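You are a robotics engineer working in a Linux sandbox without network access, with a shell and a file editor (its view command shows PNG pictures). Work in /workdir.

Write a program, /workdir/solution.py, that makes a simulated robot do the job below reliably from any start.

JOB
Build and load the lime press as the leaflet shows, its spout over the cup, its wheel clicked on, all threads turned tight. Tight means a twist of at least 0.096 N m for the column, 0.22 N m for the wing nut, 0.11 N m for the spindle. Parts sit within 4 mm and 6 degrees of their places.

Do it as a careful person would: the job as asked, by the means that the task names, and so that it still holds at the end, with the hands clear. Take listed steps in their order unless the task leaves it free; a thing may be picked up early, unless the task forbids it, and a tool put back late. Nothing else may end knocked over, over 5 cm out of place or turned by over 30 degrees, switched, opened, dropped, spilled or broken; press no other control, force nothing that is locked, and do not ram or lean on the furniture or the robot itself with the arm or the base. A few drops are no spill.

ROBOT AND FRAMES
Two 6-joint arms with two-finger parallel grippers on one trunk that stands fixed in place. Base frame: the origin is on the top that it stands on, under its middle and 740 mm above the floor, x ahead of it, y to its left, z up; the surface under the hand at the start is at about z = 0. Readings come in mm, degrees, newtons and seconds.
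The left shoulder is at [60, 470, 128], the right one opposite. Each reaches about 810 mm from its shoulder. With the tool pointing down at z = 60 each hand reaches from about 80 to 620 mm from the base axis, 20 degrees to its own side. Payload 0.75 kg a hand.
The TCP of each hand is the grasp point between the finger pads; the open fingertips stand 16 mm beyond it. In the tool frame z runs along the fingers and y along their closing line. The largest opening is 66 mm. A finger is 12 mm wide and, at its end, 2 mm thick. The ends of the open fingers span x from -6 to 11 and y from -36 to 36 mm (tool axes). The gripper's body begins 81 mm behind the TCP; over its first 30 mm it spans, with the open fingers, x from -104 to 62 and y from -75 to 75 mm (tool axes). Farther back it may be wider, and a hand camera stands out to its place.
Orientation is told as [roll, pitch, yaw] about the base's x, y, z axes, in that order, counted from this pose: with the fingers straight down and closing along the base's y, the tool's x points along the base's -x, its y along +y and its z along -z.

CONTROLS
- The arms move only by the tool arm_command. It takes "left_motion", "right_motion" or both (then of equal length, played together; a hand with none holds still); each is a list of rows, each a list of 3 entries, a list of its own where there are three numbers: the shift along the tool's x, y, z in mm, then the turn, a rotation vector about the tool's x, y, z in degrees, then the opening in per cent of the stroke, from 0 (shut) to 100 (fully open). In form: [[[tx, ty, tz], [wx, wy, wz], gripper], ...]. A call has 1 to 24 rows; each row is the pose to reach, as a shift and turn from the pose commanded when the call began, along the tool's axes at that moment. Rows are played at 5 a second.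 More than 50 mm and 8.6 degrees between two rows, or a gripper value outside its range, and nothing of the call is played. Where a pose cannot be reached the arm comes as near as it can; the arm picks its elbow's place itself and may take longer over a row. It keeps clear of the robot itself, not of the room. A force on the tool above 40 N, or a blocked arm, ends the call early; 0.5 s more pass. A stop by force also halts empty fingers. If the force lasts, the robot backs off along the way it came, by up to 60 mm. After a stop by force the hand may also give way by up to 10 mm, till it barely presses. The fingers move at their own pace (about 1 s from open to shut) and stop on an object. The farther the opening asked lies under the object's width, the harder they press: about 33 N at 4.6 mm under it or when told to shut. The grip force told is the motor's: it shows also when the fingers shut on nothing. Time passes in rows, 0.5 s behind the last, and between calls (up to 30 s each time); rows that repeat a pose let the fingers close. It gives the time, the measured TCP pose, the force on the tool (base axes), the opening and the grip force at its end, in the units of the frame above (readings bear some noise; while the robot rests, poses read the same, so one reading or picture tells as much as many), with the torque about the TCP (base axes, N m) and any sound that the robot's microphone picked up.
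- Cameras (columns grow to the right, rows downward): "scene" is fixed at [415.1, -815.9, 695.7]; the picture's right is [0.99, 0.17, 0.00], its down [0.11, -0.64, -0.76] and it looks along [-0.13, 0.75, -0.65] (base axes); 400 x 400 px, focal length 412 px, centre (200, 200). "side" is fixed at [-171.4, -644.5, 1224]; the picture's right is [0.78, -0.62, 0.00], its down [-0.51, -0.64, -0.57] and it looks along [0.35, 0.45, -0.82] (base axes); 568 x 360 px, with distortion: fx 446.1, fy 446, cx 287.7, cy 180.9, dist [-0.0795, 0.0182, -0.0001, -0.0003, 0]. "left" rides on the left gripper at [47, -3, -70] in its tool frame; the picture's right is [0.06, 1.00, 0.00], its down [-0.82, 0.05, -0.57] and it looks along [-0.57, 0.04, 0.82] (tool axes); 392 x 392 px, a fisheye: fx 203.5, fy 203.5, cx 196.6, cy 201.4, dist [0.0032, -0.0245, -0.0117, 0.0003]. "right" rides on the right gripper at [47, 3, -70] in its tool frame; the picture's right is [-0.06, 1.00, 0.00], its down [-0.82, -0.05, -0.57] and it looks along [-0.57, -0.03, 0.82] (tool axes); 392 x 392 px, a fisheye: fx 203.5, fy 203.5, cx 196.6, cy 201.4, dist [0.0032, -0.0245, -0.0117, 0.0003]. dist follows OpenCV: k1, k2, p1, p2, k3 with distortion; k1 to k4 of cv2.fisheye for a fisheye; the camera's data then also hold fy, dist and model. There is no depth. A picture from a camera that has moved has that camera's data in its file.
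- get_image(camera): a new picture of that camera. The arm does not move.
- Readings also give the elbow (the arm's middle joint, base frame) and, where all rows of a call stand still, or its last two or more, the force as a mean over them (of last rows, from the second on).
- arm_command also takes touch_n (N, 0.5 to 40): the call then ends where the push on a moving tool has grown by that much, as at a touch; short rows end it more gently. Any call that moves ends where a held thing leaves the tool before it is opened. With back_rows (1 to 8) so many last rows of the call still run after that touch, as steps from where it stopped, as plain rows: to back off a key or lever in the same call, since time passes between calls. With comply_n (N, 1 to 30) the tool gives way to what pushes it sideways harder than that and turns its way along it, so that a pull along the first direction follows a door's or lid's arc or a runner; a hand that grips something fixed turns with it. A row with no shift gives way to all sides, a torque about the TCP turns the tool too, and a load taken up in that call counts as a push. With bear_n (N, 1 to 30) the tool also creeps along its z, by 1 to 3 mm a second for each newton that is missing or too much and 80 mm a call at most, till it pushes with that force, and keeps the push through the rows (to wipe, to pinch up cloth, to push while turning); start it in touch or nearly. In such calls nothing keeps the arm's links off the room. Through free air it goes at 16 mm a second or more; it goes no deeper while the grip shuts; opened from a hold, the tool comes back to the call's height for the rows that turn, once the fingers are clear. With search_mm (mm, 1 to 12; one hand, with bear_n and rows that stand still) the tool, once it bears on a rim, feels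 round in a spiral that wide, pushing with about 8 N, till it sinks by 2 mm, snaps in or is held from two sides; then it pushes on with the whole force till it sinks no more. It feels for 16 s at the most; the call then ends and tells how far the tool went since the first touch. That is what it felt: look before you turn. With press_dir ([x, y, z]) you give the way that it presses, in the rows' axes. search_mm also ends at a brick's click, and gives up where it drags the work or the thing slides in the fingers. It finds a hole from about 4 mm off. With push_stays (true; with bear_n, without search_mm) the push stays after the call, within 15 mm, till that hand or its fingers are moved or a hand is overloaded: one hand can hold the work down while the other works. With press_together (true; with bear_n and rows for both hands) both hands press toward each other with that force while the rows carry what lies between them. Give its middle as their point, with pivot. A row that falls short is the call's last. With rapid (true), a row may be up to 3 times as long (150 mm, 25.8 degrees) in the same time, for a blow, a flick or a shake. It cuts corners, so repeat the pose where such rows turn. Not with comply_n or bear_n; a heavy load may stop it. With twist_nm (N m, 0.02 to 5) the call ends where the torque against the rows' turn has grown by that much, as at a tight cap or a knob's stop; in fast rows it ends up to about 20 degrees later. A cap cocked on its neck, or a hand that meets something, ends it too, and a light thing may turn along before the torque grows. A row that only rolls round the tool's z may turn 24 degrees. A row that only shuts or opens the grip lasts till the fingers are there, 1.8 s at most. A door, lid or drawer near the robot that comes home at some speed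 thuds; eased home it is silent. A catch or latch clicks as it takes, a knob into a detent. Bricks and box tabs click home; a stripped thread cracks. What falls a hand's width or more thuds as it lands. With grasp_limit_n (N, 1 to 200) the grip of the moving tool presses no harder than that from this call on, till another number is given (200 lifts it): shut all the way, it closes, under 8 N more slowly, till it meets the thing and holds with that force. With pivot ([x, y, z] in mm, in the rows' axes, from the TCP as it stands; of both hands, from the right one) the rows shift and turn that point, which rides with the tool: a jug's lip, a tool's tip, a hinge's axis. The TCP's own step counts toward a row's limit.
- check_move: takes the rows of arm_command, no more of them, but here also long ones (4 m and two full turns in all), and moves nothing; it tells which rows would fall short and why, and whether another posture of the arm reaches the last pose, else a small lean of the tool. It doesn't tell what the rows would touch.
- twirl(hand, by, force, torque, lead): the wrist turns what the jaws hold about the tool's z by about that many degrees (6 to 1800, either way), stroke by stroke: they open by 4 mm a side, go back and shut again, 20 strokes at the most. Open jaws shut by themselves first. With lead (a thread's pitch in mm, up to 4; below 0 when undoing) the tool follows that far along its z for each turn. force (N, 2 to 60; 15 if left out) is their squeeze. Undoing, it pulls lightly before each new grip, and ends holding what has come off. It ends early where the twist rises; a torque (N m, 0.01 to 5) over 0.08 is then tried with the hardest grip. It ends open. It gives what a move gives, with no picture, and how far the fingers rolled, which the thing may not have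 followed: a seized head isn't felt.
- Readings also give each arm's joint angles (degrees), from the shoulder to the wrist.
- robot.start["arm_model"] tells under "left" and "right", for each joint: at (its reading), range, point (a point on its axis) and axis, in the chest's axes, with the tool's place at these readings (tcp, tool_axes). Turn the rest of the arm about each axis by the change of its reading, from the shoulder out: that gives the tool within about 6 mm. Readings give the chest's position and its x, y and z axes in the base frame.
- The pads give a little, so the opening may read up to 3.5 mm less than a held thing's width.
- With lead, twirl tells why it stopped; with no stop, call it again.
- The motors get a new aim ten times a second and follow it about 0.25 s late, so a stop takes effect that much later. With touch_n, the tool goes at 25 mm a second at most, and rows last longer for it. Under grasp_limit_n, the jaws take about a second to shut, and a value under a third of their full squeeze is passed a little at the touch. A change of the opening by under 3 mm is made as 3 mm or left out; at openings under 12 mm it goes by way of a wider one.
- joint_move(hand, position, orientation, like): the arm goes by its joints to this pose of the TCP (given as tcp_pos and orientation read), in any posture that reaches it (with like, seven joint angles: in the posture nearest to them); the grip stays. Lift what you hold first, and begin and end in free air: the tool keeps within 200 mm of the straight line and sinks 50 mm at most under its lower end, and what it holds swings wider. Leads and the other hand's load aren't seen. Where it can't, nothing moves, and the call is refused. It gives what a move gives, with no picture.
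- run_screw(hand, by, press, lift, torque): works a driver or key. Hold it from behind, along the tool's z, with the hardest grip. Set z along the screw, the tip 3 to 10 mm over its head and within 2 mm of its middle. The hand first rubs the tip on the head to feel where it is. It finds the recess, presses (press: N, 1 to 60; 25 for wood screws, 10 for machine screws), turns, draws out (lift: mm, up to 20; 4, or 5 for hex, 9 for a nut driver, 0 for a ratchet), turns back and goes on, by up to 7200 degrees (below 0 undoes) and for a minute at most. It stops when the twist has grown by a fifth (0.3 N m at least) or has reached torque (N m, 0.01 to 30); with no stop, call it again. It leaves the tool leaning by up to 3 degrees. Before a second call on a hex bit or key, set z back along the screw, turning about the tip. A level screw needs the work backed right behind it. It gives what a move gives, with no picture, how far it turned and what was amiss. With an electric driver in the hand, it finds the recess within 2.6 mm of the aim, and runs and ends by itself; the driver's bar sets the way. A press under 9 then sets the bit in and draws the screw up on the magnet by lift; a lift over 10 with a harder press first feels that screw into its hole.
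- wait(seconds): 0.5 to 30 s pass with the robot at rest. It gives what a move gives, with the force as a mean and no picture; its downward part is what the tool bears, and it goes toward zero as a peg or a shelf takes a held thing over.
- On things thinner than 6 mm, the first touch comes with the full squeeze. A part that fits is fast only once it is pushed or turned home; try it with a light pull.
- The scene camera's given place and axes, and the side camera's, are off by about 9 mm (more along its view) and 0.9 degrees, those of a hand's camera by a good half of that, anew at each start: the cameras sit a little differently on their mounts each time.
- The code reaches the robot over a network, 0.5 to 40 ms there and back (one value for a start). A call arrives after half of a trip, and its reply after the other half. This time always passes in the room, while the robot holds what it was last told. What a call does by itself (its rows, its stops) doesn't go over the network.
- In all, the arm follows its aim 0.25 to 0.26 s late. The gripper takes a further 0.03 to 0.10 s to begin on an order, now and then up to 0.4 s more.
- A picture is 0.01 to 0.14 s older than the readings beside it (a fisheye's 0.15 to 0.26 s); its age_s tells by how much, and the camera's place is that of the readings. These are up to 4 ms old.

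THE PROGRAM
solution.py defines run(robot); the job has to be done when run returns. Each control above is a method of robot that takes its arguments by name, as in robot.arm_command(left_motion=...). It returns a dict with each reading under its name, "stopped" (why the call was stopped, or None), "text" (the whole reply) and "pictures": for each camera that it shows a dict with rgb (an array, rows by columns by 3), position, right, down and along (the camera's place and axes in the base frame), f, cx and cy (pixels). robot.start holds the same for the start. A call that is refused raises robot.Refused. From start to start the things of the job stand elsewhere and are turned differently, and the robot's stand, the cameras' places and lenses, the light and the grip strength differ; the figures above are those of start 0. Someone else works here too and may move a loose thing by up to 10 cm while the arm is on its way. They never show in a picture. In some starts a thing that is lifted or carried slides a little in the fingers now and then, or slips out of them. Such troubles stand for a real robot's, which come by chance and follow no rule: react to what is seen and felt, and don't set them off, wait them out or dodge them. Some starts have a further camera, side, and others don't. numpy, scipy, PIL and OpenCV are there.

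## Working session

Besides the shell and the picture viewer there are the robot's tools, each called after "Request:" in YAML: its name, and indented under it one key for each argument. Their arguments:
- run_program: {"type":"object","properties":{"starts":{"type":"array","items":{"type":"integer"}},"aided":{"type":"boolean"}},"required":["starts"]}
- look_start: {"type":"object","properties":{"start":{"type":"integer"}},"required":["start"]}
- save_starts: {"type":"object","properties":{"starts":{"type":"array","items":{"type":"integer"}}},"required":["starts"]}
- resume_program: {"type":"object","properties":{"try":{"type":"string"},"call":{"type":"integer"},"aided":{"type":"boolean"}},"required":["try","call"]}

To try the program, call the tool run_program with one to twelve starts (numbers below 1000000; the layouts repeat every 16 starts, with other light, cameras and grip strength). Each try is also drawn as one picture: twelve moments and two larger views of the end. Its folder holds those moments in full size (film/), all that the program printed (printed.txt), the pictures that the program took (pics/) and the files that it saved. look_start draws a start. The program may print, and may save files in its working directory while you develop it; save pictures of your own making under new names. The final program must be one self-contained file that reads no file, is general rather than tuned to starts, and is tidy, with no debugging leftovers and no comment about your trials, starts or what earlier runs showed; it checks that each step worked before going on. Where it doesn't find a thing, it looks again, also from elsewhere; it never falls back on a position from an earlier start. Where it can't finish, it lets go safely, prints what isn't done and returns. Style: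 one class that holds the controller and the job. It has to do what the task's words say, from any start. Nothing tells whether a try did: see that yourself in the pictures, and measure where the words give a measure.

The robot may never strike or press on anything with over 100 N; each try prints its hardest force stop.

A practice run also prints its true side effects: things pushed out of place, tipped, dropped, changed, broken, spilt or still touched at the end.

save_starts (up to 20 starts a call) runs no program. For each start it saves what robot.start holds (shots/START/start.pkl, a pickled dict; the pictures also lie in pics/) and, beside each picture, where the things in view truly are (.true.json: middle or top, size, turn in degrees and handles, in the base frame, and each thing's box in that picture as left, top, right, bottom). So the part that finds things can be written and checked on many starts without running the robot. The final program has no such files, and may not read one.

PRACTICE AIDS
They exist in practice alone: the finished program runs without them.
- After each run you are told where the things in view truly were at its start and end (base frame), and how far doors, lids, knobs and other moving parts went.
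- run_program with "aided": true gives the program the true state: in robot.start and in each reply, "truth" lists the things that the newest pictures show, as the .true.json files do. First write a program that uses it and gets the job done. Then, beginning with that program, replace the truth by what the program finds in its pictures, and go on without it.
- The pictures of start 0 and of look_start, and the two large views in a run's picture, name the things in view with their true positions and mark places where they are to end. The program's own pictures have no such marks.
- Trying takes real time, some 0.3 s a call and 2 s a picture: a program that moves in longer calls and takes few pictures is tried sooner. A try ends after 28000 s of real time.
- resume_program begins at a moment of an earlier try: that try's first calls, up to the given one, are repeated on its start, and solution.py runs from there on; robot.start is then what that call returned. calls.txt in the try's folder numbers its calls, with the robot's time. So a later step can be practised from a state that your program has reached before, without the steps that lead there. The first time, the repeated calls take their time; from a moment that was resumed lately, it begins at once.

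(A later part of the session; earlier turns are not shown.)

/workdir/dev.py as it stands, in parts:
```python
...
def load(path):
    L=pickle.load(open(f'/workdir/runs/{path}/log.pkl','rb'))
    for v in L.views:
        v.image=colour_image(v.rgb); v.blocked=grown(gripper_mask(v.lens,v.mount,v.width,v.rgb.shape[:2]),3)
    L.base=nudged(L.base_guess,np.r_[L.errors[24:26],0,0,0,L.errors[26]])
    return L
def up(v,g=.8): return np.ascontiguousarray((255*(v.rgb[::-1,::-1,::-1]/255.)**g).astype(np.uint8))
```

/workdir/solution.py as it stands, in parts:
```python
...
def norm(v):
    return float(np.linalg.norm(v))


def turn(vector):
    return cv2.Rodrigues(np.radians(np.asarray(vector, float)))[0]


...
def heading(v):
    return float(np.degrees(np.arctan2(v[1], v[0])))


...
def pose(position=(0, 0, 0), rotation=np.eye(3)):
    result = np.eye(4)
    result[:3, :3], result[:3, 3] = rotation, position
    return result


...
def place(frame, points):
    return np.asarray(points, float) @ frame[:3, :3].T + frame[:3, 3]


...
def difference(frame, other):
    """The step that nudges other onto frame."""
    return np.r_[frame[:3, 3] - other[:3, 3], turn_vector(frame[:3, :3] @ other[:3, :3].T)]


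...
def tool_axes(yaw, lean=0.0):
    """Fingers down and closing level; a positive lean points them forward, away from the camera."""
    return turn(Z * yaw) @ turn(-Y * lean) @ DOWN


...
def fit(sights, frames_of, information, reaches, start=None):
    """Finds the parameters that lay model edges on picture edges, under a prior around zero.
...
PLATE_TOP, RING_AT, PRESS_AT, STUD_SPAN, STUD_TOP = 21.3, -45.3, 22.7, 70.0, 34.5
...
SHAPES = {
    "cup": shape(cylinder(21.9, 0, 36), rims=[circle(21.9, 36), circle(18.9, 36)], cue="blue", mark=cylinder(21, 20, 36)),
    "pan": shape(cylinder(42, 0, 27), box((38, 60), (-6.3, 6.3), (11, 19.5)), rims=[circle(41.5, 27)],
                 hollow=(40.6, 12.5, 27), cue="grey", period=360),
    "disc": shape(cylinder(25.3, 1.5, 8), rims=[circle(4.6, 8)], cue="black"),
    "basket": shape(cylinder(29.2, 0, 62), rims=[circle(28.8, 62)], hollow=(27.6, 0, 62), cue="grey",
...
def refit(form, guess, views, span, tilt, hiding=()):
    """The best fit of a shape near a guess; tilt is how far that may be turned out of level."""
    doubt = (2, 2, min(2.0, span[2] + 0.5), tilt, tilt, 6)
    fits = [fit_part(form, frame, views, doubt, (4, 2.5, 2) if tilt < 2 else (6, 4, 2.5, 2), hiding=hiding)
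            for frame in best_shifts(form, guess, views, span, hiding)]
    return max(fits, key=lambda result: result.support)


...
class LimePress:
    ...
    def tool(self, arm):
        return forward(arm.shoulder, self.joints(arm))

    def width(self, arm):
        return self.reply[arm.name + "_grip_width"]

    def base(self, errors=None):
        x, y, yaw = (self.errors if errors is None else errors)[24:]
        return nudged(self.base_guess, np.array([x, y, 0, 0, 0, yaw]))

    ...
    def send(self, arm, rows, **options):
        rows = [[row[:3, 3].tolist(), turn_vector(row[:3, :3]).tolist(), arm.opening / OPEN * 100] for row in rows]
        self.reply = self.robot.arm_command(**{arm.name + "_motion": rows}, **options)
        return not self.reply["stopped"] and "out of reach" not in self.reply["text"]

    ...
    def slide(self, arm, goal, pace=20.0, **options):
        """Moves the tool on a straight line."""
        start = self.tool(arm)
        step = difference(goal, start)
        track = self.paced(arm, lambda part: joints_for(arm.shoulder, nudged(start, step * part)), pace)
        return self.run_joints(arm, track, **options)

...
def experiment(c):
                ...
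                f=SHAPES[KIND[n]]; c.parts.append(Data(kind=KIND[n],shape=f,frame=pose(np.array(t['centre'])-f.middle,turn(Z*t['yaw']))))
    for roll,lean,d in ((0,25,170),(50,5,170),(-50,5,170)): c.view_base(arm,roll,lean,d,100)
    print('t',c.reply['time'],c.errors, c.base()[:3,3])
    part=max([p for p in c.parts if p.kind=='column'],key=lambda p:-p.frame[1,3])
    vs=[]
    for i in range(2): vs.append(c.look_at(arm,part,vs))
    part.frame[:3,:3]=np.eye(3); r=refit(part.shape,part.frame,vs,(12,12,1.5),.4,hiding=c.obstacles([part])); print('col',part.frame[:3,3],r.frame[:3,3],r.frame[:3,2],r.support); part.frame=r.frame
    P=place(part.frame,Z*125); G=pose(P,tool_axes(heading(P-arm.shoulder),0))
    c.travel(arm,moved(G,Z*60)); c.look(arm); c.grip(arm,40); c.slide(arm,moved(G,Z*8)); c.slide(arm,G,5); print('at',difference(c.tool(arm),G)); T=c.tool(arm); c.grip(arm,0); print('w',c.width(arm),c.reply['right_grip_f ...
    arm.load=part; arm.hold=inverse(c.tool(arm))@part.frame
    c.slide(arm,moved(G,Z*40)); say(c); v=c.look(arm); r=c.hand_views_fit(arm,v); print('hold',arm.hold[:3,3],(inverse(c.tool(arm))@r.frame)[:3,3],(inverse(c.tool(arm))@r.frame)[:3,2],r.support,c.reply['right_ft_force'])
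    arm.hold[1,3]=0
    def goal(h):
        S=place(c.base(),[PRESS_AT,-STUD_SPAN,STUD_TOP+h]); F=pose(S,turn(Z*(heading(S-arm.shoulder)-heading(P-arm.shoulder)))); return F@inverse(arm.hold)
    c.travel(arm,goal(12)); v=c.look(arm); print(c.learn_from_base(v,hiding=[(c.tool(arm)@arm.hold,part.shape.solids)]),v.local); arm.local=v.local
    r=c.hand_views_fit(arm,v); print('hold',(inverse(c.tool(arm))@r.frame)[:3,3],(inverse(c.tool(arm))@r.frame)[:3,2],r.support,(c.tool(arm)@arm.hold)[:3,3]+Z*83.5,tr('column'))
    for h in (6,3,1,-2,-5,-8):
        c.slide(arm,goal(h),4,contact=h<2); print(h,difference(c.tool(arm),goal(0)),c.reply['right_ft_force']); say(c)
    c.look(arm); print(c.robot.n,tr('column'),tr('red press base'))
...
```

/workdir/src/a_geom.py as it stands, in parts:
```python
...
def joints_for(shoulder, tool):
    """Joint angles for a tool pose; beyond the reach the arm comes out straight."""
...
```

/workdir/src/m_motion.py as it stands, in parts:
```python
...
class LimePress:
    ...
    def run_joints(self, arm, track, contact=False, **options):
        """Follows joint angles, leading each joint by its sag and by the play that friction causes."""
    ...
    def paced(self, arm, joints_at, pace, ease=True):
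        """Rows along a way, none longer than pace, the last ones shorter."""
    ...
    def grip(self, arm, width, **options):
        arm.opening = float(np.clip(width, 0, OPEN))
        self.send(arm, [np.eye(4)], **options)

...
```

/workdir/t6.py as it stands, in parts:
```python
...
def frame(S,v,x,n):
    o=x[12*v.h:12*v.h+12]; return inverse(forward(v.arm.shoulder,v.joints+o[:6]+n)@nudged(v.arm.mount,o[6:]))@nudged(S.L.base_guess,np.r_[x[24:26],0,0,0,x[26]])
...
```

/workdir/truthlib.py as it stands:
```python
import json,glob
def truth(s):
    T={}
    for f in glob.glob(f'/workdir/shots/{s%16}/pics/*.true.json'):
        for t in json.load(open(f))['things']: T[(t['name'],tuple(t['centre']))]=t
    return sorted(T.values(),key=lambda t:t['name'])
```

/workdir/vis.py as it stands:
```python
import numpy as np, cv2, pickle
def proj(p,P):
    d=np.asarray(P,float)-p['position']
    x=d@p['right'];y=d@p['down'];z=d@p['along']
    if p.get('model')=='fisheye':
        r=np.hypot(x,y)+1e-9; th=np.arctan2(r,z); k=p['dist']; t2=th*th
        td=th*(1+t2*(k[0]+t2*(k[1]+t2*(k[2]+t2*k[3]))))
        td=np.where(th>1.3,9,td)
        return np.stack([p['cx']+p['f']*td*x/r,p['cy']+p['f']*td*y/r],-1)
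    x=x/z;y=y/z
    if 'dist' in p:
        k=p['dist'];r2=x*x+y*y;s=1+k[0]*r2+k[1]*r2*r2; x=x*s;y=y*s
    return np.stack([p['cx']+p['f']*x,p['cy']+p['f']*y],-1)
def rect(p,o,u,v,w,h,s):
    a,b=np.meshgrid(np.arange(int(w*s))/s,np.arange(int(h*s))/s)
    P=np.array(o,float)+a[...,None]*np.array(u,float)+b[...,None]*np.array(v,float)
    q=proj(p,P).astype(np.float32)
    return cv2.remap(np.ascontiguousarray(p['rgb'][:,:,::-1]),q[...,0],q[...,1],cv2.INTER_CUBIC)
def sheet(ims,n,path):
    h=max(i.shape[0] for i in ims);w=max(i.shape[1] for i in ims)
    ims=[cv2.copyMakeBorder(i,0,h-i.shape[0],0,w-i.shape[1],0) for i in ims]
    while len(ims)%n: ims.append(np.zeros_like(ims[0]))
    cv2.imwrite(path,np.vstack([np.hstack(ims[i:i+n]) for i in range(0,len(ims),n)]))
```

Request:
run_program:
  starts: [0]
  aided: true

```text
start 0: the program ran to its end; ended at 255 s after 92 calls; force stops 0; side effects: none; picture: runs/014_start0/film.png
truly, at the start (base frame, mm): red press base middle [306.0, -30.0, 30.0], turned -90.0 degrees; blue juice cup middle [201.0, 385.0, 18.0], turned -132.0 degrees; juice pan middle [424.0, 347.0, 21.0], turned -123.0 degrees; black drain disc middle [278.0, 328.0, 14.0], turned -166.0 degrees; steel basket middle [445.0, 132.0, 41.0], turned 180.0 degrees; lime slice middle [122.0, 271.0, 6.0], turned -13.0 degrees; lime slice middle [226.0, 148.0, 16.0], turned 130.0 degrees; wooden plunger middle [313.0, 165.0, 38.0], turned -90.0 degrees; red crossbar middle [349.0, -286.0, 31.0], turned -89.0 degrees; washer middle [282.0, -199.0, 22.0], turned -89.0 degrees; washer middle [222.0, -200.0, 22.0], turned -89.0 degrees; column middle [418.0, -201.0, 94.0], turned -89.0 degrees; wing nut middle [387.0, -327.0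, 18.0], turned 55.0 degrees; column middle [418.0, -260.0, 94.0], turned -89.0 degrees; wing nut middle [192.0, -387.0, 18.0], turned -53.0 degrees; spindle middle [544.0, -387.0, 12.0], turned -58.0 degrees
truly, at the end (base frame, mm): red press base middle [305.0, -30.0, 30.0], turned -90.0 degrees; blue juice cup middle [201.0, 385.0, 18.0], turned -132.0 degrees; juice pan middle [424.0, 347.0, 21.0], turned -123.0 degrees; black drain disc middle [278.0, 328.0, 14.0], turned -166.0 degrees; steel basket middle [445.0, 132.0, 41.0], turned 180.0 degrees; lime slice middle [122.0, 271.0, 6.0], turned -13.0 degrees; lime slice middle [226.0, 148.0, 16.0], turned 130.0 degrees; wooden plunger middle [313.0, 165.0, 38.0], turned -90.0 degrees; red crossbar middle [349.0, -286.0, 31.0], turned -89.0 degrees; washer middle [282.0, -199.0, 22.0], turned -89.0 degrees; washer middle [222.0, -200.0, 22.0], turned -89.0 degrees; column middle [418.0, -201.0, 94.0], turned -89.0 degrees; wing nut middle [387.0, -327.0, 18.0], turned 55.0 degrees; column middle [328.0, -100.0, 103.0], turned -136.0 degrees; wing nut middle [192.0, -387.0, 18.0], turned -53.0 degrees; spindle middle [544.0, -387.0, 12.0], turned -58.0 degrees
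t 56.0 [  0.17  -0.12   0.23   1.4   -0.55   2.72   5.53   3.   -12.42  -0.4    0.34  -0.15  -0.57  -0.19  -0.16   3.    -2.25   2.52  -5.53   0.5    2.56  -0.27  -0.31   0.4   -1.96  15.76  -1.55] [311.55 -25.66   0.  ]
col [ 418.  -260.    10.5] [ 426.27 -255.34   12.1 ] [-0.01  0.    1.  ] 0.6503174304962158
at [ 1.03  0.81  0.28  0.11 -0.33  0.02]
w 17.9 32.8 [-0.09  0.5  -0.17  0.14 -0.03 -0.01]

hold [  1.9  -1.1 125.1] [ -2.04  -0.95 124.55] [ 0.03  0.01 -1.  ] 0.483333945274353 [0.2, -0.1, -2.8]
True [ 0.    0.02  0.01 -0.01 -0.01 -0.01]
hold [ -0.12  -1.29 124.97] [ 0.01  0.01 -1.  ] 0.6265990138053894 [332.53 -93.29 129.55] [([418.0, -201.0, 94.0], -89.0, 0), ([327.0, -98.0, 128.0], -64.0, 1)]
6 [-1.55  0.58  4.34 -0.11 -0.19  0.22] [0.7, 0.2, 0.1]

3 [ 0.52  0.09  3.71  0.17 -0.14  0.1 ] [-0.3, -0.1, 0.1]

1 [ 0.33 -0.4   0.89  0.08 -0.08 -0.12] [1.3, 1.2, 4.4]

-2 [ 1.56  1.29  0.79  0.59 -0.41  0.04] [1.4, 1.3, 6.5]

-5 [ 1.87  1.58  0.76  0.93 -0.62  0.02] [1.7, 1.8, 11.1]

-8 [ 2.88  2.46  0.62  1.33 -1.1  -0.02] [3.0, 2.2, 13.0]

80 [([418.0, -201.0, 94.0], -89.0, 0), ([331.0, -98.0, 117.0], -65.0, 1)] [([306.0, -30.0, 30.0], -90.0, 0)]
the right tool went since the first touch: [-0.7, -0.2, -2.6]
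[ 2.26  2.07 -2.18  0.85 -0.91 -0.21] [3.7, 2.4, 9.3]
83 [([418.0, -201.0, 94.0], -89.0, 0), ([331.0, -98.0, 118.0], -68.0, 1)] [([306.0, -30.0, 30.0], -90.0, 0)]
fingers rolled: 360.0
strokes: 5
151.0 [ -1.87  -0.76 -15.93  -0.49   0.11   0.56] [-0.5, 0.4, 0.4] 48.8
86 [([418.0, -201.0, 94.0], -89.0, 0), ([328.0, -100.0, 105.0], -96.0, 0)] [([305.0, -30.0, 30.0], -90.0, 0)]
fingers rolled: 360.0
strokes: 6
222.3 [ -2.58  -0.35 -21.22  -0.97   0.36  -4.05] [-0.6, -0.3, -0.3] 65.9
89 [([418.0, -201.0, 94.0], -89.0, 0), ([328.0, -100.0, 104.0], -134.0, 0)] [([305.0, -30.0, 30.0], -90.0, 0)]
fingers rolled: 360.0
strokes: 4
253.7 [ -2.27  -1.63 -24.57  -1.73   0.89  -2.72] [-0.8, -2.0, -0.9] 29.3
92 [([418.0, -201.0, 94.0], -89.0, 0), ([328.0, -100.0, 103.0], -136.0, 0)] [([305.0, -30.0, 30.0], -90.0, 0)]
```

```bash
cd /workdir; tail -22 runs/014_start0/calls.txt | cut -c1-200; ls runs/014_start0 runs/014_start0/film; cat > t11.py <<'E'
from dev import *
L=load('014_start0')
out=[]
for v in L.views[21:27]:
    T=v.truth['things'] if isinstance(v.truth,dict) else v.truth
    print(v.n,v.joints,[(t['centre'],t['yaw'],t['tilt'],t['foot_top_z']) for t in T if t['name']=='column'][-1])
    out.append(up(v)[60:330,60:330])
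cv2.imwrite('v/a.png',np.vstack([np.hstack(out[:3]),np.hstack(out[3:6])]))
E
python3 t11.py
```

```text
71 78.2 s wait
72 78.2 s get_image
73 79.6 s arm_command
74 80.7 s arm_command
75 81.8 s arm_command
76 82.9 s arm_command
77 84.2 s arm_command
78 85.8 s arm_command
79 86.8 s wait
80 86.8 s get_image
81 103.5 s arm_command
82 104.5 s wait
83 104.5 s get_image
84 151.0 s twirl
85 152.0 s wait
86 152.0 s get_image
87 222.3 s twirl
88 223.3 s wait
89 223.3 s get_image
90 253.7 s twirl
91 254.7 s wait
92 254.7 s get_image
runs/014_start0:
calls.txt
film
film.png
log.pkl
pics
printed.txt
solution.py

runs/014_start0/film:
00_0s.png
01_11s.png
02_17s.png
03_27s.png
04_39s.png
05_52s.png
06_58s.png
07_72s.png
08_84s.png
09_151s.png
10_222s.png
11_255s.png
72 [54.7  21.51 71.59 -3.   89.16 -4.76] ([327.0, -98.0, 128.0], -64.0, 1, [45.0, 212.0])
80 [54.11 21.23 74.14 -2.88 85.3  -4.66] ([331.0, -98.0, 117.0], -65.0, 1, [34.0, 201.0])
83 [54.2  21.47 74.29 -3.02 85.4  -4.56] ([331.0, -98.0, 118.0], -68.0, 1, [34.0, 201.0])
86 [54.39 22.07 75.99 -2.98 84.79 -4.94] ([328.0, -100.0, 105.0], -96.0, 0, [22.0, 189.0])
89 [54.52 22.59 76.21 -3.04 84.58 -0.2 ] ([328.0, -100.0, 104.0], -134.0, 0, [20.0, 187.0])
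92 [54.39 23.19 75.89 -3.06 85.23 -1.66] ([328.0, -100.0, 103.0], -136.0, 0, [19.0, 186.0])
```

View /workdir/v/a.png

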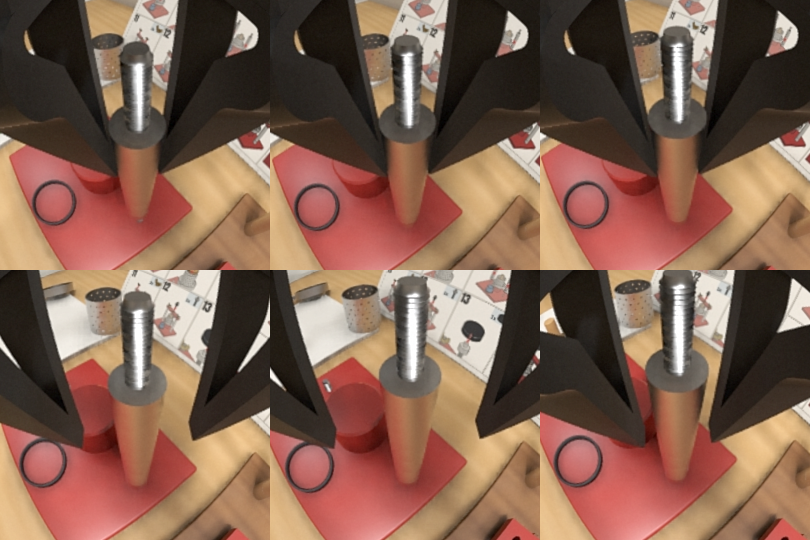

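```bash
cd /workdir
cat > src/x_dbg.py <<'E'


import pickle,time,traceback,base64,zlib,sys
np.set_printoptions(precision=1,suppress=True,linewidth=200)
LOG=[]; TRUTH={}; STATES={}; STATE=None
class Spy:
    def __init__(s,robot):
        s.r=robot; s.start=robot.start; s.n=0; s.note(robot.start); s.last=robot.start
    def note(s,r):
        if r.get('truth'):
            T=r['truth']; T=T['things'] if isinstance(T,dict) else T
            for n in {t['name'] for t in T}:
                new=[t for t in T if t['name']==n]
                if len(new)>=len(TRUTH.get(n,[])): TRUTH[n]=new
                else: TRUTH[n]=new+sorted(TRUTH[n],key=lambda o:-min(norm(np.subtract(o['centre'],t['centre'])) for t in new))[:len(TRUTH[n])-len(new)]
    def __getattr__(s,k):
        f=getattr(s.r,k)
        def g(**a):
            r=f(**a); s.n+=1; s.note(r); s.last=r
            if r.get('stopped') or 'out of reach' in r.get('text','') or 'sound' in r.get('text',''): print('  [%d %.0fs]'%(s.n,r.get('time',0)),' / '.join(l for l in r['text'].split('\n') if l and not l.startswith(('left_','right_','chest','time')))[:260])
            return r
        return g
_look=LimePress.look
def look(c,arm,tag=None):
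    v=_look(c,arm); v.tag=tag or sys._getframe(1).f_code.co_name; v.n=c.robot.n; v.t=c.reply['time']; v.truth=c.robot.last.get('truth'); v.hold=None if arm.hold is None else arm.hold.copy(); v.load=arm.load and arm.load.kind
    v.errors=c.errors.copy(); v.parts=[(p.kind,None if p.frame is None else p.frame.copy()) for p in c.parts]; LOG.append(v); return v
LimePress.look=look
def slim(v):
    d=dict(vars(v)); d['arm']=Data(**{k:x for k,x in vars(v.arm).items() if k not in('load',)})
    for k in ('image','blocked','cues'): d.pop(k,0)
    return Data(**d)
def mark(c,name=''):
    d={k:x for k,x in vars(c).items() if k not in('robot','reply')}
    STATES[c.robot.n]=zlib.compress(pickle.dumps(d)); print('== mark',c.robot.n,'t=%.0f'%c.reply['time'],name)
def save(c):
    pickle.dump(Data(views=[slim(v) for v in LOG],errors=c.errors,doubt=c.doubt,base_guess=c.base_guess,parts=[(p.kind,p.frame) for p in c.parts]),open('log.pkl','wb'))
    pickle.dump(STATES,open('states.pkl','wb'))
def say(c): print(' / '.join(l for l in c.reply['text'].split('\n') if l and not l.startswith(('left_','right_','chest','time'))))
def tr(name): return [(t['centre'],t['yaw'],t['tilt']) for n in TRUTH if name in n for t in TRUTH[n]]
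def run(robot):
    if STATE:
        c=LimePress.__new__(LimePress); c.robot=Spy(robot); c.robot.n=STATE[0]; c.reply=robot.start; vars(c).update(pickle.loads(zlib.decompress(base64.b64decode(STATE[1]))))
        for p in c.parts: p.shape=SHAPES.get(p.kind,p.shape)
        if 'right_tcp_pos' not in c.reply: c.reply=robot.wait(seconds=0.5)
    else: c=LimePress(Spy(robot))
    try: experiment(c)
    except Exception: traceback.print_exc(file=sys.stdout)
    finally: save(c)
E
cat > build.sh <<'E'
#!/bin/bash
# build.sh [experiment file [try call]]
cd /workdir; if [ -n "$1" ]; then cat src/[a-w]_*.py src/x_dbg.py $1 > solution.py; else cat src/[a-w]_*.py src/z_*.py > solution.py; fi
if [ -n "$2" ]; then python3 -c "
import pickle,base64
print('STATE=(%d,%r)'%($3,base64.b64encode(pickle.load(open('runs/$2/states.pkl','rb'))[$3])))" >> solution.py; fi
python3 -m py_compile solution.py
E
python3 - <<'E'
from dev import *
import zlib
L=load('014_start0'); v=L.views[21]
arms={x.arm.name:x.arm for x in L.views}
part=Data(kind='column',shape=SHAPES['column'],frame=pose())
for a in arms.values(): a.load=None; a.local=np.zeros(6); a.play=np.zeros(6)
arms['right'].load=part; arms['right'].hold=v.hold; arms['right'].opening=0
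pickle.dump({71:zlib.compress(pickle.dumps(dict(arms=arms,errors=L.errors,doubt=L.doubt,base_guess=L.base_guess,parts=[part])))},open('runs/014_start0/states.pkl','wb'))
E
cat > ex.py <<'E'
def experiment(c):
    np.set_printoptions(precision=2); arm=c.arms['right']; part=arm.load
    arm.hold[:2,3]=0,-0.5
    S=place(c.base(),[PRESS_AT,-STUD_SPAN,STUD_TOP]); az=heading(S-arm.shoulder); R=turn(Z*az)
    def goal(h,d=(0,0),spin=0): return pose(S+R@[*d,h]+Z*125-R@[0,0,0],tool_axes(az+spin,0))
    def rep(tag):
        d=difference(c.tool(arm),goal(0)); c.look(arm); print(tag,R.T@d[:3],d[3:],'F',c.reply['right_ft_force'],'M',c.reply['right_moment'],'w',c.width(arm),[t for t in tr('column') if t[0][0]<400],tr('base')[0][:2])
    for d in ((0,0),(1.5,0),(-1.5,0),(0,1.5),(0,-1.5),(-3,0),(0,0)):
        c.slide(arm,goal(8,d),8); c.slide(arm,goal(3,d),4)
        for h in (0,-3): c.slide(arm,goal(h,d),3,contact=h<0)
        rep(d)
        if c.tool(arm)[2,3]<goal(-2)[2,3]:
            c.slide(arm,goal(-8,d),3,contact=True); rep('  deeper'); c.slide(arm,goal(-14,d),3,contact=True); rep('  deeper'); c.slide(arm,goal(4,d),5)
    mark(c)
E
./build.sh ex.py 014_start0 71
```

```text
(no output)
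```

Request:
resume_program:
  try: "014_start0"
  call: 71
  aided: true

```text
start 0: the program ran to its end; ended at 139 s after 63 calls; force stops 0; side effects: press column1 is still touched; picture: runs/015_start0/film.png
truly, at the start (base frame, mm): red press base middle [306.0, -30.0, 30.0], turned -90.0 degrees; blue juice cup middle [201.0, 385.0, 18.0], turned -132.0 degrees; juice pan middle [424.0, 347.0, 21.0], turned -123.0 degrees; black drain disc middle [278.0, 328.0, 14.0], turned -166.0 degrees; steel basket middle [445.0, 132.0, 41.0], turned 180.0 degrees; lime slice middle [122.0, 271.0, 6.0], turned -13.0 degrees; lime slice middle [226.0, 148.0, 16.0], turned 130.0 degrees; wooden plunger middle [313.0, 165.0, 38.0], turned -90.0 degrees; red crossbar middle [349.0, -286.0, 31.0], turned -89.0 degrees; washer middle [282.0, -199.0, 22.0], turned -89.0 degrees; washer middle [222.0, -200.0, 22.0], turned -89.0 degrees; column middle [418.0, -201.0, 94.0], turned -89.0 degrees; wing nut middle [387.0, -327.0, 18.0], turned 55.0 degrees; column middle [418.0, -260.0, 94.0], turned -89.0 degrees; wing nut middle [192.0, -387.0, 18.0], turned -53.0 degrees; spindle middle [544.0, -387.0, 12.0], turned -58.0 degrees
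truly, at the end (base frame, mm): red press base middle [305.0, -31.0, 30.0], turned -90.0 degrees; blue juice cup middle [201.0, 385.0, 18.0], turned -132.0 degrees; juice pan middle [424.0, 347.0, 21.0], turned -123.0 degrees; black drain disc middle [278.0, 328.0, 14.0], turned -166.0 degrees; steel basket middle [445.0, 132.0, 41.0], turned 180.0 degrees; lime slice middle [122.0, 271.0, 6.0], turned -13.0 degrees; lime slice middle [226.0, 148.0, 16.0], turned 130.0 degrees; wooden plunger middle [313.0, 165.0, 38.0], turned -90.0 degrees; red crossbar middle [349.0, -286.0, 31.0], turned -89.0 degrees; washer middle [282.0, -199.0, 22.0], turned -89.0 degrees; washer middle [222.0, -200.0, 22.0], turned -89.0 degrees; column middle [418.0, -201.0, 94.0], turned -89.0 degrees; wing nut middle [387.0, -327.0, 18.0], turned 55.0 degrees; column middle [330.0, -98.0, 118.0], turned -70.0 degrees; wing nut middle [192.0, -387.0, 18.0], turned -53.0 degrees; spindle middle [544.0, -387.0, 12.0], turned -58.0 degrees
(0, 0) [ 2.93 -0.03  1.03] [ 0.62 -0.55 -0.1 ] F [0.1, 0.1, 9.2] M [-0.05, 0.04, -0.03] w 17.9 [([330.0, -99.0, 118.0], -67.0, 1)] ([306.0, -30.0, 30.0], -90.0)
(1.5, 0) [ 1.48  0.5  -6.61] [-0.18  0.21  0.09] F [3.6, 4.8, 0.0] M [0.0, 0.0, -0.05] w 17.9 [([328.0, -100.0, 110.0], -67.0, 0)] ([306.0, -30.0, 30.0], -90.0)
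  deeper [ 1.34  0.36 -9.63] [ 0.23 -0.07  0.03] F [2.3, 5.0, 0.0] M [-0.09, 0.12, 0.06] w 17.9 [([328.0, -100.0, 107.0], -67.0, 0)] ([305.0, -30.0, 30.0], -90.0)
  deeper [ 1.47  0.34 -9.52] [ 0.34 -0.26  0.02] F [0.1, -0.1, 11.8] M [-0.17, 0.08, 0.01] w 17.9 [([328.0, -100.0, 107.0], -68.0, 0)] ([305.0, -30.0, 30.0], -90.0)
(-1.5, 0) [-1.9  -0.31 -2.19] [ 0.07 -0.31  0.09] F [0.2, 1.0, 0.2] M [-0.02, 0.07, 0.02] w 17.9 [([327.0, -102.0, 114.0], -68.0, 1)] ([305.0, -30.0, 30.0], -90.0)
  deeper [-1.78  0.74 -6.03] [ 0.34 -0.26  0.03] F [0.1, 0.9, 0.1] M [-0.03, 0.01, 0.01] w 17.9 [([326.0, -102.0, 110.0], -68.0, 2)] ([305.0, -30.0, 30.0], -90.0)
  deeper [ 0.12  0.34 -9.48] [ 0.59 -0.43 -0.01] F [1.0, 1.3, 7.3] M [-0.1, 0.02, 0.06] w 17.9 [([328.0, -100.0, 107.0], -68.0, 0)] ([305.0, -30.0, 30.0], -90.0)
(0, 1.5) [1.75 2.11 1.61] [ 0.98 -0.56  0.17] F [1.4, 2.1, 8.8] M [-0.03, 0.13, -0.07] w 17.9 [([327.0, -98.0, 118.0], -69.0, 0)] ([305.0, -30.0, 30.0], -90.0)
(0, -1.5) [-0.38 -0.5  -5.  ] [-0.1   0.16 -0.11] F [0.1, 1.2, 0.2] M [-0.01, 0.0, -0.03] w 17.9 [([328.0, -101.0, 111.0], -69.0, 0)] ([305.0, -30.0, 30.0], -90.0)
  deeper [-0.19  0.1  -9.16] [0.01 0.31 0.04] F [-0.3, 1.6, 4.3] M [-0.01, 0.05, -0.02] w 17.9 [([328.0, -100.0, 107.0], -69.0, 0)] ([305.0, -30.0, 30.0], -90.0)
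  deeper [-0.04  0.07 -9.12] [0.26 0.14 0.02] F [-0.9, 0.7, 11.9] M [-0.13, 0.11, -0.04] w 17.9 [([328.0, -100.0, 107.0], -69.0, 0)] ([305.0, -30.0, 30.0], -90.0)
(-3, 0) [-2.71  0.46 -1.14] [ 0.26 -0.2  -0.02] F [-0.2, 0.4, 0.4] M [-0.08, -0.01, -0.03] w 17.9 [([326.0, -102.0, 114.0], -69.0, 1)] ([305.0, -31.0, 30.0], -90.0)
(0, 0) [ 2.85 -0.1   2.18] [ 0.87 -0.73  0.09] F [1.6, 2.3, 11.0] M [-0.06, 0.08, -0.06] w 17.9 [([330.0, -98.0, 118.0], -70.0, 0)] ([305.0, -31.0, 30.0], -90.0)
== mark 134 t=139
```

```bash
cd /workdir; cat > ex.py <<'E'
def experiment(c):
    np.set_printoptions(precision=2); arm=c.arms['right']; part=arm.load
    S=place(c.base(),[PRESS_AT,-STUD_SPAN,STUD_TOP]); az=heading(S-arm.shoulder); R=turn(Z*az)
    def goal(h,d=(0,0),spin=0): return pose(S+R@[*d,h]+Z*125,tool_axes(az+spin,0))
    def rep(tag,spin=0):
        d=difference(c.tool(arm),goal(0,spin=spin)); F,M=c.reply['right_ft_force'],c.reply['right_moment']; c.look(arm); print(tag,R.T@d[:3],d[3:],'F',F,'M',M,c.reply['right_moment'][2],'w',c.width(arm),[t for t in tr('column') if t[0][0]<400],tr('base')[0][:2])
    for d in ((-1,-.3),(0,-1),(-2,0)):
        c.slide(arm,goal(8,d),8); c.slide(arm,goal(3,d),4); c.slide(arm,goal(-3,d),3,contact=True); rep(d)
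        if c.tool(arm)[2,3]<goal(-1)[2,3]: break
    c.slide(arm,goal(-9,(0,0)),3); rep('in'); c.grip(arm,30); rep('open'); mark(c)
    h=-10
    for k in range(9):
        c.slide(arm,goal(h,(0,0),90),48,rapid=True); c.grip(arm,0,grasp_limit_n=12)
        for s in (0,-90):
            c.run_joints(arm,c.paced(arm,lambda p:joints_for(arm.shoulder,goal(h,(0,0),s+90-90*p)),24)); rep((k,s),s)
        c.grip(arm,30)
        if k in(4,5): mark(c)
E
./build.sh ex.py 015_start0 134
```

```text
(no output)
```

Request:
resume_program:
  try: "015_start0"
  call: 134
  aided: true

```text
start 0: the program ran to its end; ended at 283 s after 100 calls; force stops 0; side effects: none; picture: runs/016_start0/film.png
truly, at the start (base frame, mm): red press base middle [306.0, -30.0, 30.0], turned -90.0 degrees; blue juice cup middle [201.0, 385.0, 18.0], turned -132.0 degrees; juice pan middle [424.0, 347.0, 21.0], turned -123.0 degrees; black drain disc middle [278.0, 328.0, 14.0], turned -166.0 degrees; steel basket middle [445.0, 132.0, 41.0], turned 180.0 degrees; lime slice middle [122.0, 271.0, 6.0], turned -13.0 degrees; lime slice middle [226.0, 148.0, 16.0], turned 130.0 degrees; wooden plunger middle [313.0, 165.0, 38.0], turned -90.0 degrees; red crossbar middle [349.0, -286.0, 31.0], turned -89.0 degrees; washer middle [282.0, -199.0, 22.0], turned -89.0 degrees; washer middle [222.0, -200.0, 22.0], turned -89.0 degrees; column middle [418.0, -201.0, 94.0], turned -89.0 degrees; wing nut middle [387.0, -327.0, 18.0], turned 55.0 degrees; column middle [418.0, -260.0, 94.0], turned -89.0 degrees; wing nut middle [192.0, -387.0, 18.0], turned -53.0 degrees; spindle middle [544.0, -387.0, 12.0], turned -58.0 degrees
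truly, at the end (base frame, mm): red press base middle [306.0, -31.0, 30.0], turned -90.0 degrees; blue juice cup middle [201.0, 385.0, 18.0], turned -132.0 degrees; juice pan middle [424.0, 347.0, 21.0], turned -123.0 degrees; black drain disc middle [278.0, 328.0, 14.0], turned -166.0 degrees; steel basket middle [445.0, 132.0, 41.0], turned 180.0 degrees; lime slice middle [122.0, 271.0, 6.0], turned -13.0 degrees; lime slice middle [226.0, 148.0, 16.0], turned 130.0 degrees; wooden plunger middle [313.0, 165.0, 38.0], turned -90.0 degrees; red crossbar middle [349.0, -286.0, 31.0], turned -89.0 degrees; washer middle [282.0, -199.0, 22.0], turned -89.0 degrees; washer middle [222.0, -200.0, 22.0], turned -89.0 degrees; column middle [418.0, -201.0, 94.0], turned -89.0 degrees; wing nut middle [387.0, -327.0, 18.0], turned 55.0 degrees; column middle [329.0, -101.0, 106.0], turned 132.0 degrees; wing nut middle [192.0, -387.0, 18.0], turned -53.0 degrees; spindle middle [544.0, -387.0, 12.0], turned -58.0 degrees
0.07 w 18.2 [([329.0, -101.0, 106.0], -138.0, 0)] ([306.0, -31.0, 30.0], -90.0)
== mark 204 t=238 
  [205 240s] right hand out of reach, approached as far as the arm can: row 7 (row 7: joint 6 at its end (1 is at the shoulder); short by 2.0 mm and 18.0 degrees) / right joints allow a turn about the tool's z of: [0.0, -350.0]
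  [207 242s] right hand out of reach, approached as far as the arm can: row 1 (row 1: joint 6 at its end (1 is at the shoulder); short by 2.0 mm and 8.0 degrees) / right joints allow a turn about the tool's z of: [0.0, -350.0]
(6, 0) [  2.39  -0.87 -12.24] [  -0.67    0.74 -177.5 ] F [1.4, 3.5, -0.2] M [-0.08, -0.12, 0.11] 0.07 w 18.4 [([329.0, -101.0, 106.0], -138.0, 0)] ([306.0, -31.0, 30.0], -90.0)
(6, -90) [ -0.42   1.6  -11.87] [ 0.08 -0.07 -0.32] F [4.0, 8.5, -4.9] M [0.08, 0.03, 0.07] 0.07 w 18.2 [([329.0, -101.0, 106.0], -47.0, 0)] ([306.0, -31.0, 30.0], -90.0)
  [215 255s] right hand out of reach, approached as far as the arm can: row 7 (row 7: joint 6 at its end (1 is at the shoulder); short by 2.0 mm and 18.0 degrees) / right joints allow a turn about the tool's z of: [0.0, -350.0]
  [217 257s] right hand out of reach, approached as far as the arm can: row 1 (row 1: joint 6 at its end (1 is at the shoulder); short by 2.0 mm and 8.0 degrees) / right joints allow a turn about the tool's z of: [0.0, -350.0]
(7, 0) [-0.97 -1.48 -8.67] [  -1.62    0.43 -177.77] F [-0.3, -0.1, 0.4] M [-0.15, -0.07, 0.12] 0.1 w 18.4 [([329.0, -101.0, 106.0], -47.0, 0)] ([306.0, -31.0, 30.0], -90.0)
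(7, -90) [-0.26 -2.55 -8.92] [-0.06 -0.44 -0.9 ] F [0.9, 0.6, 1.4] M [0.02, -0.05, 0.05] 0.05 w 18.2 [([329.0, -101.0, 106.0], 41.0, 0)] ([306.0, -31.0, 30.0], -90.0)
  [225 270s] right hand out of reach, approached as far as the arm can: row 6 (row 6: joint 6 at its end (1 is at the shoulder); short by 1.0 mm and 3.0 degrees) / right joints allow a turn about the tool's z of: [0.0, -350.0]
  [227 272s] right hand out of reach, approached as far as the arm can: row 1 (row 1: joint 6 at its end (1 is at the shoulder); short by 2.0 mm and 8.0 degrees) / right joints allow a turn about the tool's z of: [0.0, -350.0]
(8, 0) [  0.96  -0.8  -11.25] [  -0.39   -0.53 -177.14] F [-2.2, -3.5, -0.5] M [0.03, -0.08, 0.17] 0.13 w 18.2 [([329.0, -101.0, 106.0], 41.0, 0)] ([306.0, -31.0, 30.0], -90.0)
(8, -90) [ -0.07  -1.94 -11.65] [-0.3   0.08 -0.81] F [1.7, 0.9, 1.3] M [0.01, 0.05, 0.01] 0.06 w 18.2 [([329.0, -101.0, 106.0], 132.0, 0)] ([306.0, -31.0, 30.0], -90.0)
```

```bash
cd /workdir; cut -c1-210 runs/016_start0/printed.txt | head -32
```

```text
(-1, -0.3) [-1.13 -0.01 -4.63] [-0.21  0.   -0.1 ] F [1.1, 1.8, 0.4] M [-0.06, 0.04, 0.04] 0.05 w 17.9 [([327.0, -101.0, 111.0], -70.0, 0)] ([305.0, -31.0, 30.0], -90.0)
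in [-0.62  0.34 -8.82] [-0.15  0.06  0.26] F [-0.3, -0.2, 6.5] M [-0.2, -0.03, -0.07] -0.03 w 17.9 [([327.0, -101.0, 107.0], -70.0, 0)] ([305.0, -31.0, 30.0], -90.0)
open [ 0.79  0.96 -9.31] [0.29 0.   0.22] F [-0.2, 0.6, 0.8] M [0.05, -0.01, -0.05] -0.03 w 29.8 [([327.0, -101.0, 107.0], -70.0, 0)] ([305.0, -31.0, 30.0], -90.0)
== mark 145 t=148 
(0, 0) [ -3.29   0.29 -11.18] [-0.93  0.35  0.09] F [1.1, 0.8, 0.9] M [-0.1, 0.12, 0.03] 0.08 w 18.2 [([327.0, -101.0, 106.0], -159.0, 0)] ([305.0, -31.0, 30.0], -90.0)
(0, -90) [ -0.77   1.94 -11.26] [-0.02  0.44  0.19] F [-3.9, -3.8, -7.6] M [-0.07, 0.08, 0.02] 0.06 w 18.4 [([328.0, -101.0, 106.0], 113.0, 0)] ([305.0, -31.0, 30.0], -90.0)
  [155 164s] right hand out of reach, approached as far as the arm can: row 7 (row 7: joint 6 at its end (1 is at the shoulder); short by 2.0 mm and 17.0 degrees) / right joints allow a turn about the tool's z 
  [157 167s] right hand out of reach, approached as far as the arm can: row 1 (row 1: joint 6 at its end (1 is at the shoulder); short by 1.0 mm and 8.0 degrees) / right joints allow a turn about the tool's z o
(1, 0) [ -1.03   0.4  -10.82] [  -0.01   -0.23 -176.97] F [1.2, -0.3, -0.1] M [-0.12, -0.02, 0.09] 0.13 w 18.2 [([327.0, -101.0, 106.0], 113.0, 0)] ([305.0, -31.0, 30.0], -90.0)
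(1, -90) [ -0.63   0.24 -10.4 ] [-0.33  0.94 -0.78] F [-3.2, -5.4, 0.1] M [-0.04, -0.07, 0.04] 0.05 w 18.4 [([327.0, -101.0, 106.0], -161.0, 0)] ([305.0, -31.0, 30.0], -90.0)
  [165 179s] right hand out of reach, approached as far as the arm can: row 7 (row 7: joint 6 at its end (1 is at the shoulder); short by 2.0 mm and 18.0 degrees) / right joints allow a turn about the tool's z 
  [167 182s] right hand out of reach, approached as far as the arm can: row 1 (row 1: joint 6 at its end (1 is at the shoulder); short by 2.0 mm and 8.0 degrees) / right joints allow a turn about the tool's z o
(2, 0) [  1.     0.22 -11.6 ] [  -1.06    0.99 -177.51] F [0.6, 2.2, 0.9] M [0.01, -0.19, 0.15] 0.15 w 18.4 [([327.0, -101.0, 106.0], -161.0, 0)] ([305.0, -31.0, 30.0], -90.0)
(2, -90) [-0.72 -1.59 -6.46] [-0.23 -0.3  -1.18] F [1.5, 3.1, -1.1] M [-0.05, 0.12, 0.01] 0.03 w 18.4 [([330.0, -102.0, 111.0], -75.0, 2)] ([305.0, -31.0, 30.0], -90.0)
  [175 194s] right hand out of reach, approached as far as the arm can: row 7 (row 7: joint 6 at its end (1 is at the shoulder); short by 4.0 mm and 18.0 degrees) / right joints allow a turn about the tool's z 
  [177 197s] right hand out of reach, approached as far as the arm can: row 1 (row 1: joint 6 at its end (1 is at the shoulder); short by 2.0 mm and 8.0 degrees) / right joints allow a turn about the tool's z o
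(3, 0) [-0.1   0.15 -5.88] [  -0.42    0.58 -177.25] F [-0.6, -0.6, 0.1] M [-0.12, -0.04, 0.1] 0.14 w 18.4 [([328.0, -101.0, 107.0], -75.0, 0)] ([305.0, -31.0, 30.0], -90.0)
(3, -90) [ -0.78  -3.33 -11.53] [-0.69  0.23 -1.01] F [-1.4, -2.8, 8.4] M [-0.11, 0.1, 0.09] 0.06 w 18.4 [([327.0, -101.0, 106.0], -151.0, 0)] ([305.0, -31.0, 30.0], -90.0)
  [185 210s] right hand out of reach, approached as far as the arm can: row 7 (row 7: joint 6 at its end (1 is at the shoulder); short by 2.0 mm and 18.0 degrees) / right joints allow a turn about the tool's z 
  [187 212s] right hand out of reach, approached as far as the arm can: row 1 (row 1: joint 6 at its end (1 is at the shoulder); short by 1.0 mm and 8.0 degrees) / right joints allow a turn about the tool's z o
(4, 0) [ -0.91   0.13 -13.28] [  -1.55   -0.35 -177.37] F [1.0, 2.6, -0.1] M [-0.07, 0.05, 0.16] 0.16 w 18.4 [([327.0, -101.0, 106.0], -151.0, 0)] ([305.0, -31.0, 30.0], -90.0)
(4, -90) [ -1.93  -1.92 -11.86] [-0.28 -0.04 -1.03] F [-0.3, 0.9, -0.5] M [0.09, -0.06, 0.03] 0.04 w 18.4 [([328.0, -102.0, 108.0], -67.0, 1)] ([305.0, -31.0, 30.0], -90.0)
== mark 194 t=223 
  [195 224s] right hand out of reach, approached as far as the arm can: row 7 (row 7: joint 6 at its end (1 is at the shoulder); short by 2.0 mm and 18.0 degrees) / right joints allow a turn about the tool's z 
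  [197 227s] right hand out of reach, approached as far as the arm can: row 1 (row 1: joint 6 at its end (1 is at the shoulder); short by 1.0 mm and 8.0 degrees) / right joints allow a turn about the tool's z o
(5, 0) [-0.91  0.43 -9.22] [  -0.59    0.32 -177.28] F [-3.4, -2.8, 0.7] M [0.02, -0.1, 0.11] 0.14 w 18.2 [([328.0, -101.0, 107.0], -67.0, 0)] ([305.0, -31.0, 30.0], -90.0)
(5, -90) [  0.34  -0.27 -11.01] [-0.25  0.52 -0.69] F [-5.7, -5.3, 2.3] M [-0.06, 0.12, 0.04] 0.07 w 18.2 [([329.0, -101.0, 106.0], -138.0, 0)] ([306.0, -31.0, 30.0], -90.0)
== mark 204 t=238 
  [205 240s] right hand out of reach, approached as far as the arm can: row 7 (row 7: joint 6 at its end (1 is at the shoulder); short by 2.0 mm and 18.0 degrees) / right joints allow a turn about the tool's z 
  [207 242s] right hand out of reach, approached as far as the arm can: row 1 (row 1: joint 6 at its end (1 is at the shoulder); short by 2.0 mm and 8.0 degrees) / right joints allow a turn about the tool's z o
(6, 0) [  2.39  -0.87 -12.24] [  -0.67    0.74 -177.5 ] F [1.4, 3.5, -0.2] M [-0.08, -0.12, 0.11] 0.07 w 18.4 [([329.0, -101.0, 106.0], -138.0, 0)] ([306.0, -31.0, 30.0], -90.0)
(6, -90) [ -0.42   1.6  -11.87] [ 0.08 -0.07 -0.32] F [4.0, 8.5, -4.9] M [0.08, 0.03, 0.07] 0.07 w 18.2 [([329.0, -101.0, 106.0], -47.0, 0)] ([306.0, -31.0, 30.0], -90.0)
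```

```bash
cd /workdir; cat > ex.py <<'E'
def experiment(c):
    np.set_printoptions(precision=1); arm=c.arms['right']; part=arm.load
    S=place(c.base(),[PRESS_AT,-STUD_SPAN,STUD_TOP]); az=heading(S-arm.shoulder); R=turn(Z*az)
    def goal(h,spin=0): return pose(S+R@[-.5,0,h]+Z*125,tool_axes(az+spin,0))
    def rep(tag,spin=0):
        d=difference(c.tool(arm),goal(0,spin=spin)); F,M=c.reply['right_ft_force'],c.reply['right_moment']; c.look(arm); print(tag,R.T@d[:3],d[3:],'F',F,'M',M[2],c.reply['right_moment'][2],'w',c.width(arm),c.reply['right_grip_force'],[t for t in tr('column') if t[0][0]<400][0],tr('base')[0][:2])
    def roll(a,b,h,**o): return c.run_joints(arm,[joints_for(arm.shoulder,goal(h,s)) for s in np.linspace(a,b,int(abs(a-b)/20)+2)[1:]],rapid=True,**o)
    h=-10; at=0
    for k,sq in enumerate((12,12,12,12,12,12,8,16,24,200)):
        roll(at,120,h); c.grip(arm,0,grasp_limit_n=sq)
        for s in (0,-120): roll(s+120,s,h); rep((k,s,sq),s)
        at=-120; c.grip(arm,30); h=max(-14,h-.8)
        if k in(2,3,4): mark(c)
E
./build.sh ex.py 016_start0 145
```

```text
(no output)
```

Request:
resume_program:
  try: "016_start0"
  call: 145
  aided: true

```text
start 0: the program ran to its end; ended at 264 s after 90 calls; force stops 0; side effects: press column1 is still touched; picture: runs/017_start0/film.png
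truly, at the start (base frame, mm): red press base middle [306.0, -30.0, 30.0], turned -90.0 degrees; blue juice cup middle [201.0, 385.0, 18.0], turned -132.0 degrees; juice pan middle [424.0, 347.0, 21.0], turned -123.0 degrees; black drain disc middle [278.0, 328.0, 14.0], turned -166.0 degrees; steel basket middle [445.0, 132.0, 41.0], turned 180.0 degrees; lime slice middle [122.0, 271.0, 6.0], turned -13.0 degrees; lime slice middle [226.0, 148.0, 16.0], turned 130.0 degrees; wooden plunger middle [313.0, 165.0, 38.0], turned -90.0 degrees; red crossbar middle [349.0, -286.0, 31.0], turned -89.0 degrees; washer middle [282.0, -199.0, 22.0], turned -89.0 degrees; washer middle [222.0, -200.0, 22.0], turned -89.0 degrees; column middle [418.0, -201.0, 94.0], turned -89.0 degrees; wing nut middle [387.0, -327.0, 18.0], turned 55.0 degrees; column middle [418.0, -260.0, 94.0], turned -89.0 degrees; wing nut middle [192.0, -387.0, 18.0], turned -53.0 degrees; spindle middle [544.0, -387.0, 12.0], turned -58.0 degrees
truly, at the end (base frame, mm): red press base middle [299.0, -47.0, 30.0], turned -101.0 degrees; blue juice cup middle [201.0, 385.0, 18.0], turned -132.0 degrees; juice pan middle [424.0, 347.0, 21.0], turned -123.0 degrees; black drain disc middle [278.0, 328.0, 14.0], turned -166.0 degrees; steel basket middle [445.0, 132.0, 41.0], turned 180.0 degrees; lime slice middle [122.0, 271.0, 6.0], turned -13.0 degrees; lime slice middle [226.0, 148.0, 16.0], turned 130.0 degrees; wooden plunger middle [313.0, 165.0, 38.0], turned -90.0 degrees; red crossbar middle [349.0, -286.0, 31.0], turned -89.0 degrees; washer middle [282.0, -199.0, 22.0], turned -89.0 degrees; washer middle [222.0, -200.0, 22.0], turned -89.0 degrees; column middle [418.0, -201.0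, 94.0], turned -89.0 degrees; wing nut middle [387.0, -327.0, 18.0], turned 55.0 degrees; column middle [307.0, -120.0, 102.0], turned -80.0 degrees; wing nut middle [192.0, -387.0, 18.0], turned -53.0 degrees; spindle middle [544.0, -387.0, 12.0], turned -58.0 degrees
7.0, -101.0, 104.0], -66.0, 0) ([305.0, -31.0, 30.0], -90.0)
== mark 172 t=182 
(3, 0, 12) [ -1.3   0.4 -13.3] [-0.8  0.2  0.3] F [-2.2, -3.0, -0.1] M 0.05 0.05 w 18.2 9.4 ([327.0, -101.0, 104.0], 175.0, 0) ([305.0, -31.0, 30.0], -90.0)
(3, -120, 12) [ -0.2   1.1 -13.8] [-0.   0.1  0.7] F [1.7, 2.6, 0.9] M 0.04 0.04 w 18.2 10.1 ([327.0, -101.0, 103.0], 56.0, 0) ([305.0, -31.0, 30.0], -90.0)
== mark 181 t=193 
(4, 0, 12) [ -1.    0.1 -11.3] [-0.   0.2 -0.1] F [-2.8, -4.3, 3.9] M 0.06 0.03 w 18.2 9.6 ([327.0, -101.0, 103.0], -70.0, 0) ([305.0, -31.0, 30.0], -90.0)
(4, -120, 12) [ -0.9  -0.3 -12.9] [-0.4 -0.2  0.7] F [-4.7, -6.6, 7.4] M 0.06 0.06 w 18.4 9.8 ([327.0, -101.0, 102.0], 171.0, 0) ([305.0, -31.0, 30.0], -90.0)
== mark 190 t=205 
(5, 0, 12) [  0.1   0.3 -16.5] [-0.1  0.  -0. ] F [1.7, 3.8, -3.0] M 0.04 0.0 w 18.4 9.8 ([327.0, -101.0, 102.0], 50.0, 0) ([305.0, -31.0, 30.0], -90.0)
(5, -120, 12) [ -0.6  -0.3 -15.5] [-0.4  0.3  0.6] F [-1.5, -2.0, -4.3] M 0.15 0.07 w 18.2 9.6 ([327.0, -101.0, 102.0], -52.0, 0) ([305.0, -31.0, 30.0], -90.0)
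(6, 0, 8) [ -0.5   0.3 -14.4] [-0.5 -0.1  0.2] F [-1.2, -1.3, 0.9] M 0.05 0.07 w 18.4 9.4 ([327.0, -101.0, 102.0], -53.0, 0) ([305.0, -31.0, 30.0], -90.0)
(6, -120, 8) [ -0.8   0.1 -15.8] [-0.1  0.   0.3] F [2.5, 4.8, -0.4] M 0.03 0.04 w 18.4 5.7 ([327.0, -101.0, 102.0], -55.0, 0) ([305.0, -31.0, 30.0], -90.0)
(7, 0, 16) [ -7.4  -2.3 -15.4] [-1.   0.9  0.1] F [-4.1, -9.6, 0.7] M 0.18 0.15 w 14.4 15.1 ([331.0, -100.0, 102.0], -63.0, 0) ([307.0, -30.0, 30.0], -89.0)
(7, -120, 16) [  8.6   8.1 -15.2] [ 1.6 -1.1  1.3] F [-0.5, 1.5, 0.9] M 0.17 0.16 w 12.9 13.6 ([332.0, -100.0, 102.0], -67.0, 0) ([308.0, -31.0, 30.0], -89.0)
  [220 248s] right joints allow a turn about the tool's z of: [170.0, -170.0] / stopped in row 7 (right hand): the held thing left the tool; the commanded pose is now the measured one
(8, 0, 24) [ 8.  -5.2 -8.2] [ 1.3 -1.7 -0.2] F [0.7, 2.0, 1.8] M 0.0 -0.01 w 0.0 25.8 ([324.0, -115.0, 102.0], -74.0, 0) ([309.0, -43.0, 30.0], -96.0)
(8, -120, 24) [ -8.  -33.   -4.9] [-1.6 -0.9 -1.6] F [-0.8, -20.5, 7.7] M 0.62 0.6 w 0.0 25.9 ([325.0, -113.0, 105.0], -74.0, 1) ([309.0, -43.0, 32.0], -96.0)
(9, 0, 200) [  0.9  -1.5 -12. ] [ 0.2 -0.1 -0.4] F [-0.1, -0.1, -0.3] M 0.04 0.02 w 0.0 26.0 ([308.0, -119.0, 102.0], -80.0, 0) ([299.0, -46.0, 30.0], -101.0)
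(9, -120, 200) [  0.2   1.2 -11.4] [-0.  -0.3  0.5] F [2.1, 0.0, 2.0] M 0.06 0.06 w 0.0 25.6 ([308.0, -119.0, 102.0], -80.0, 0) ([299.0, -46.0, 30.0], -101.0)
```

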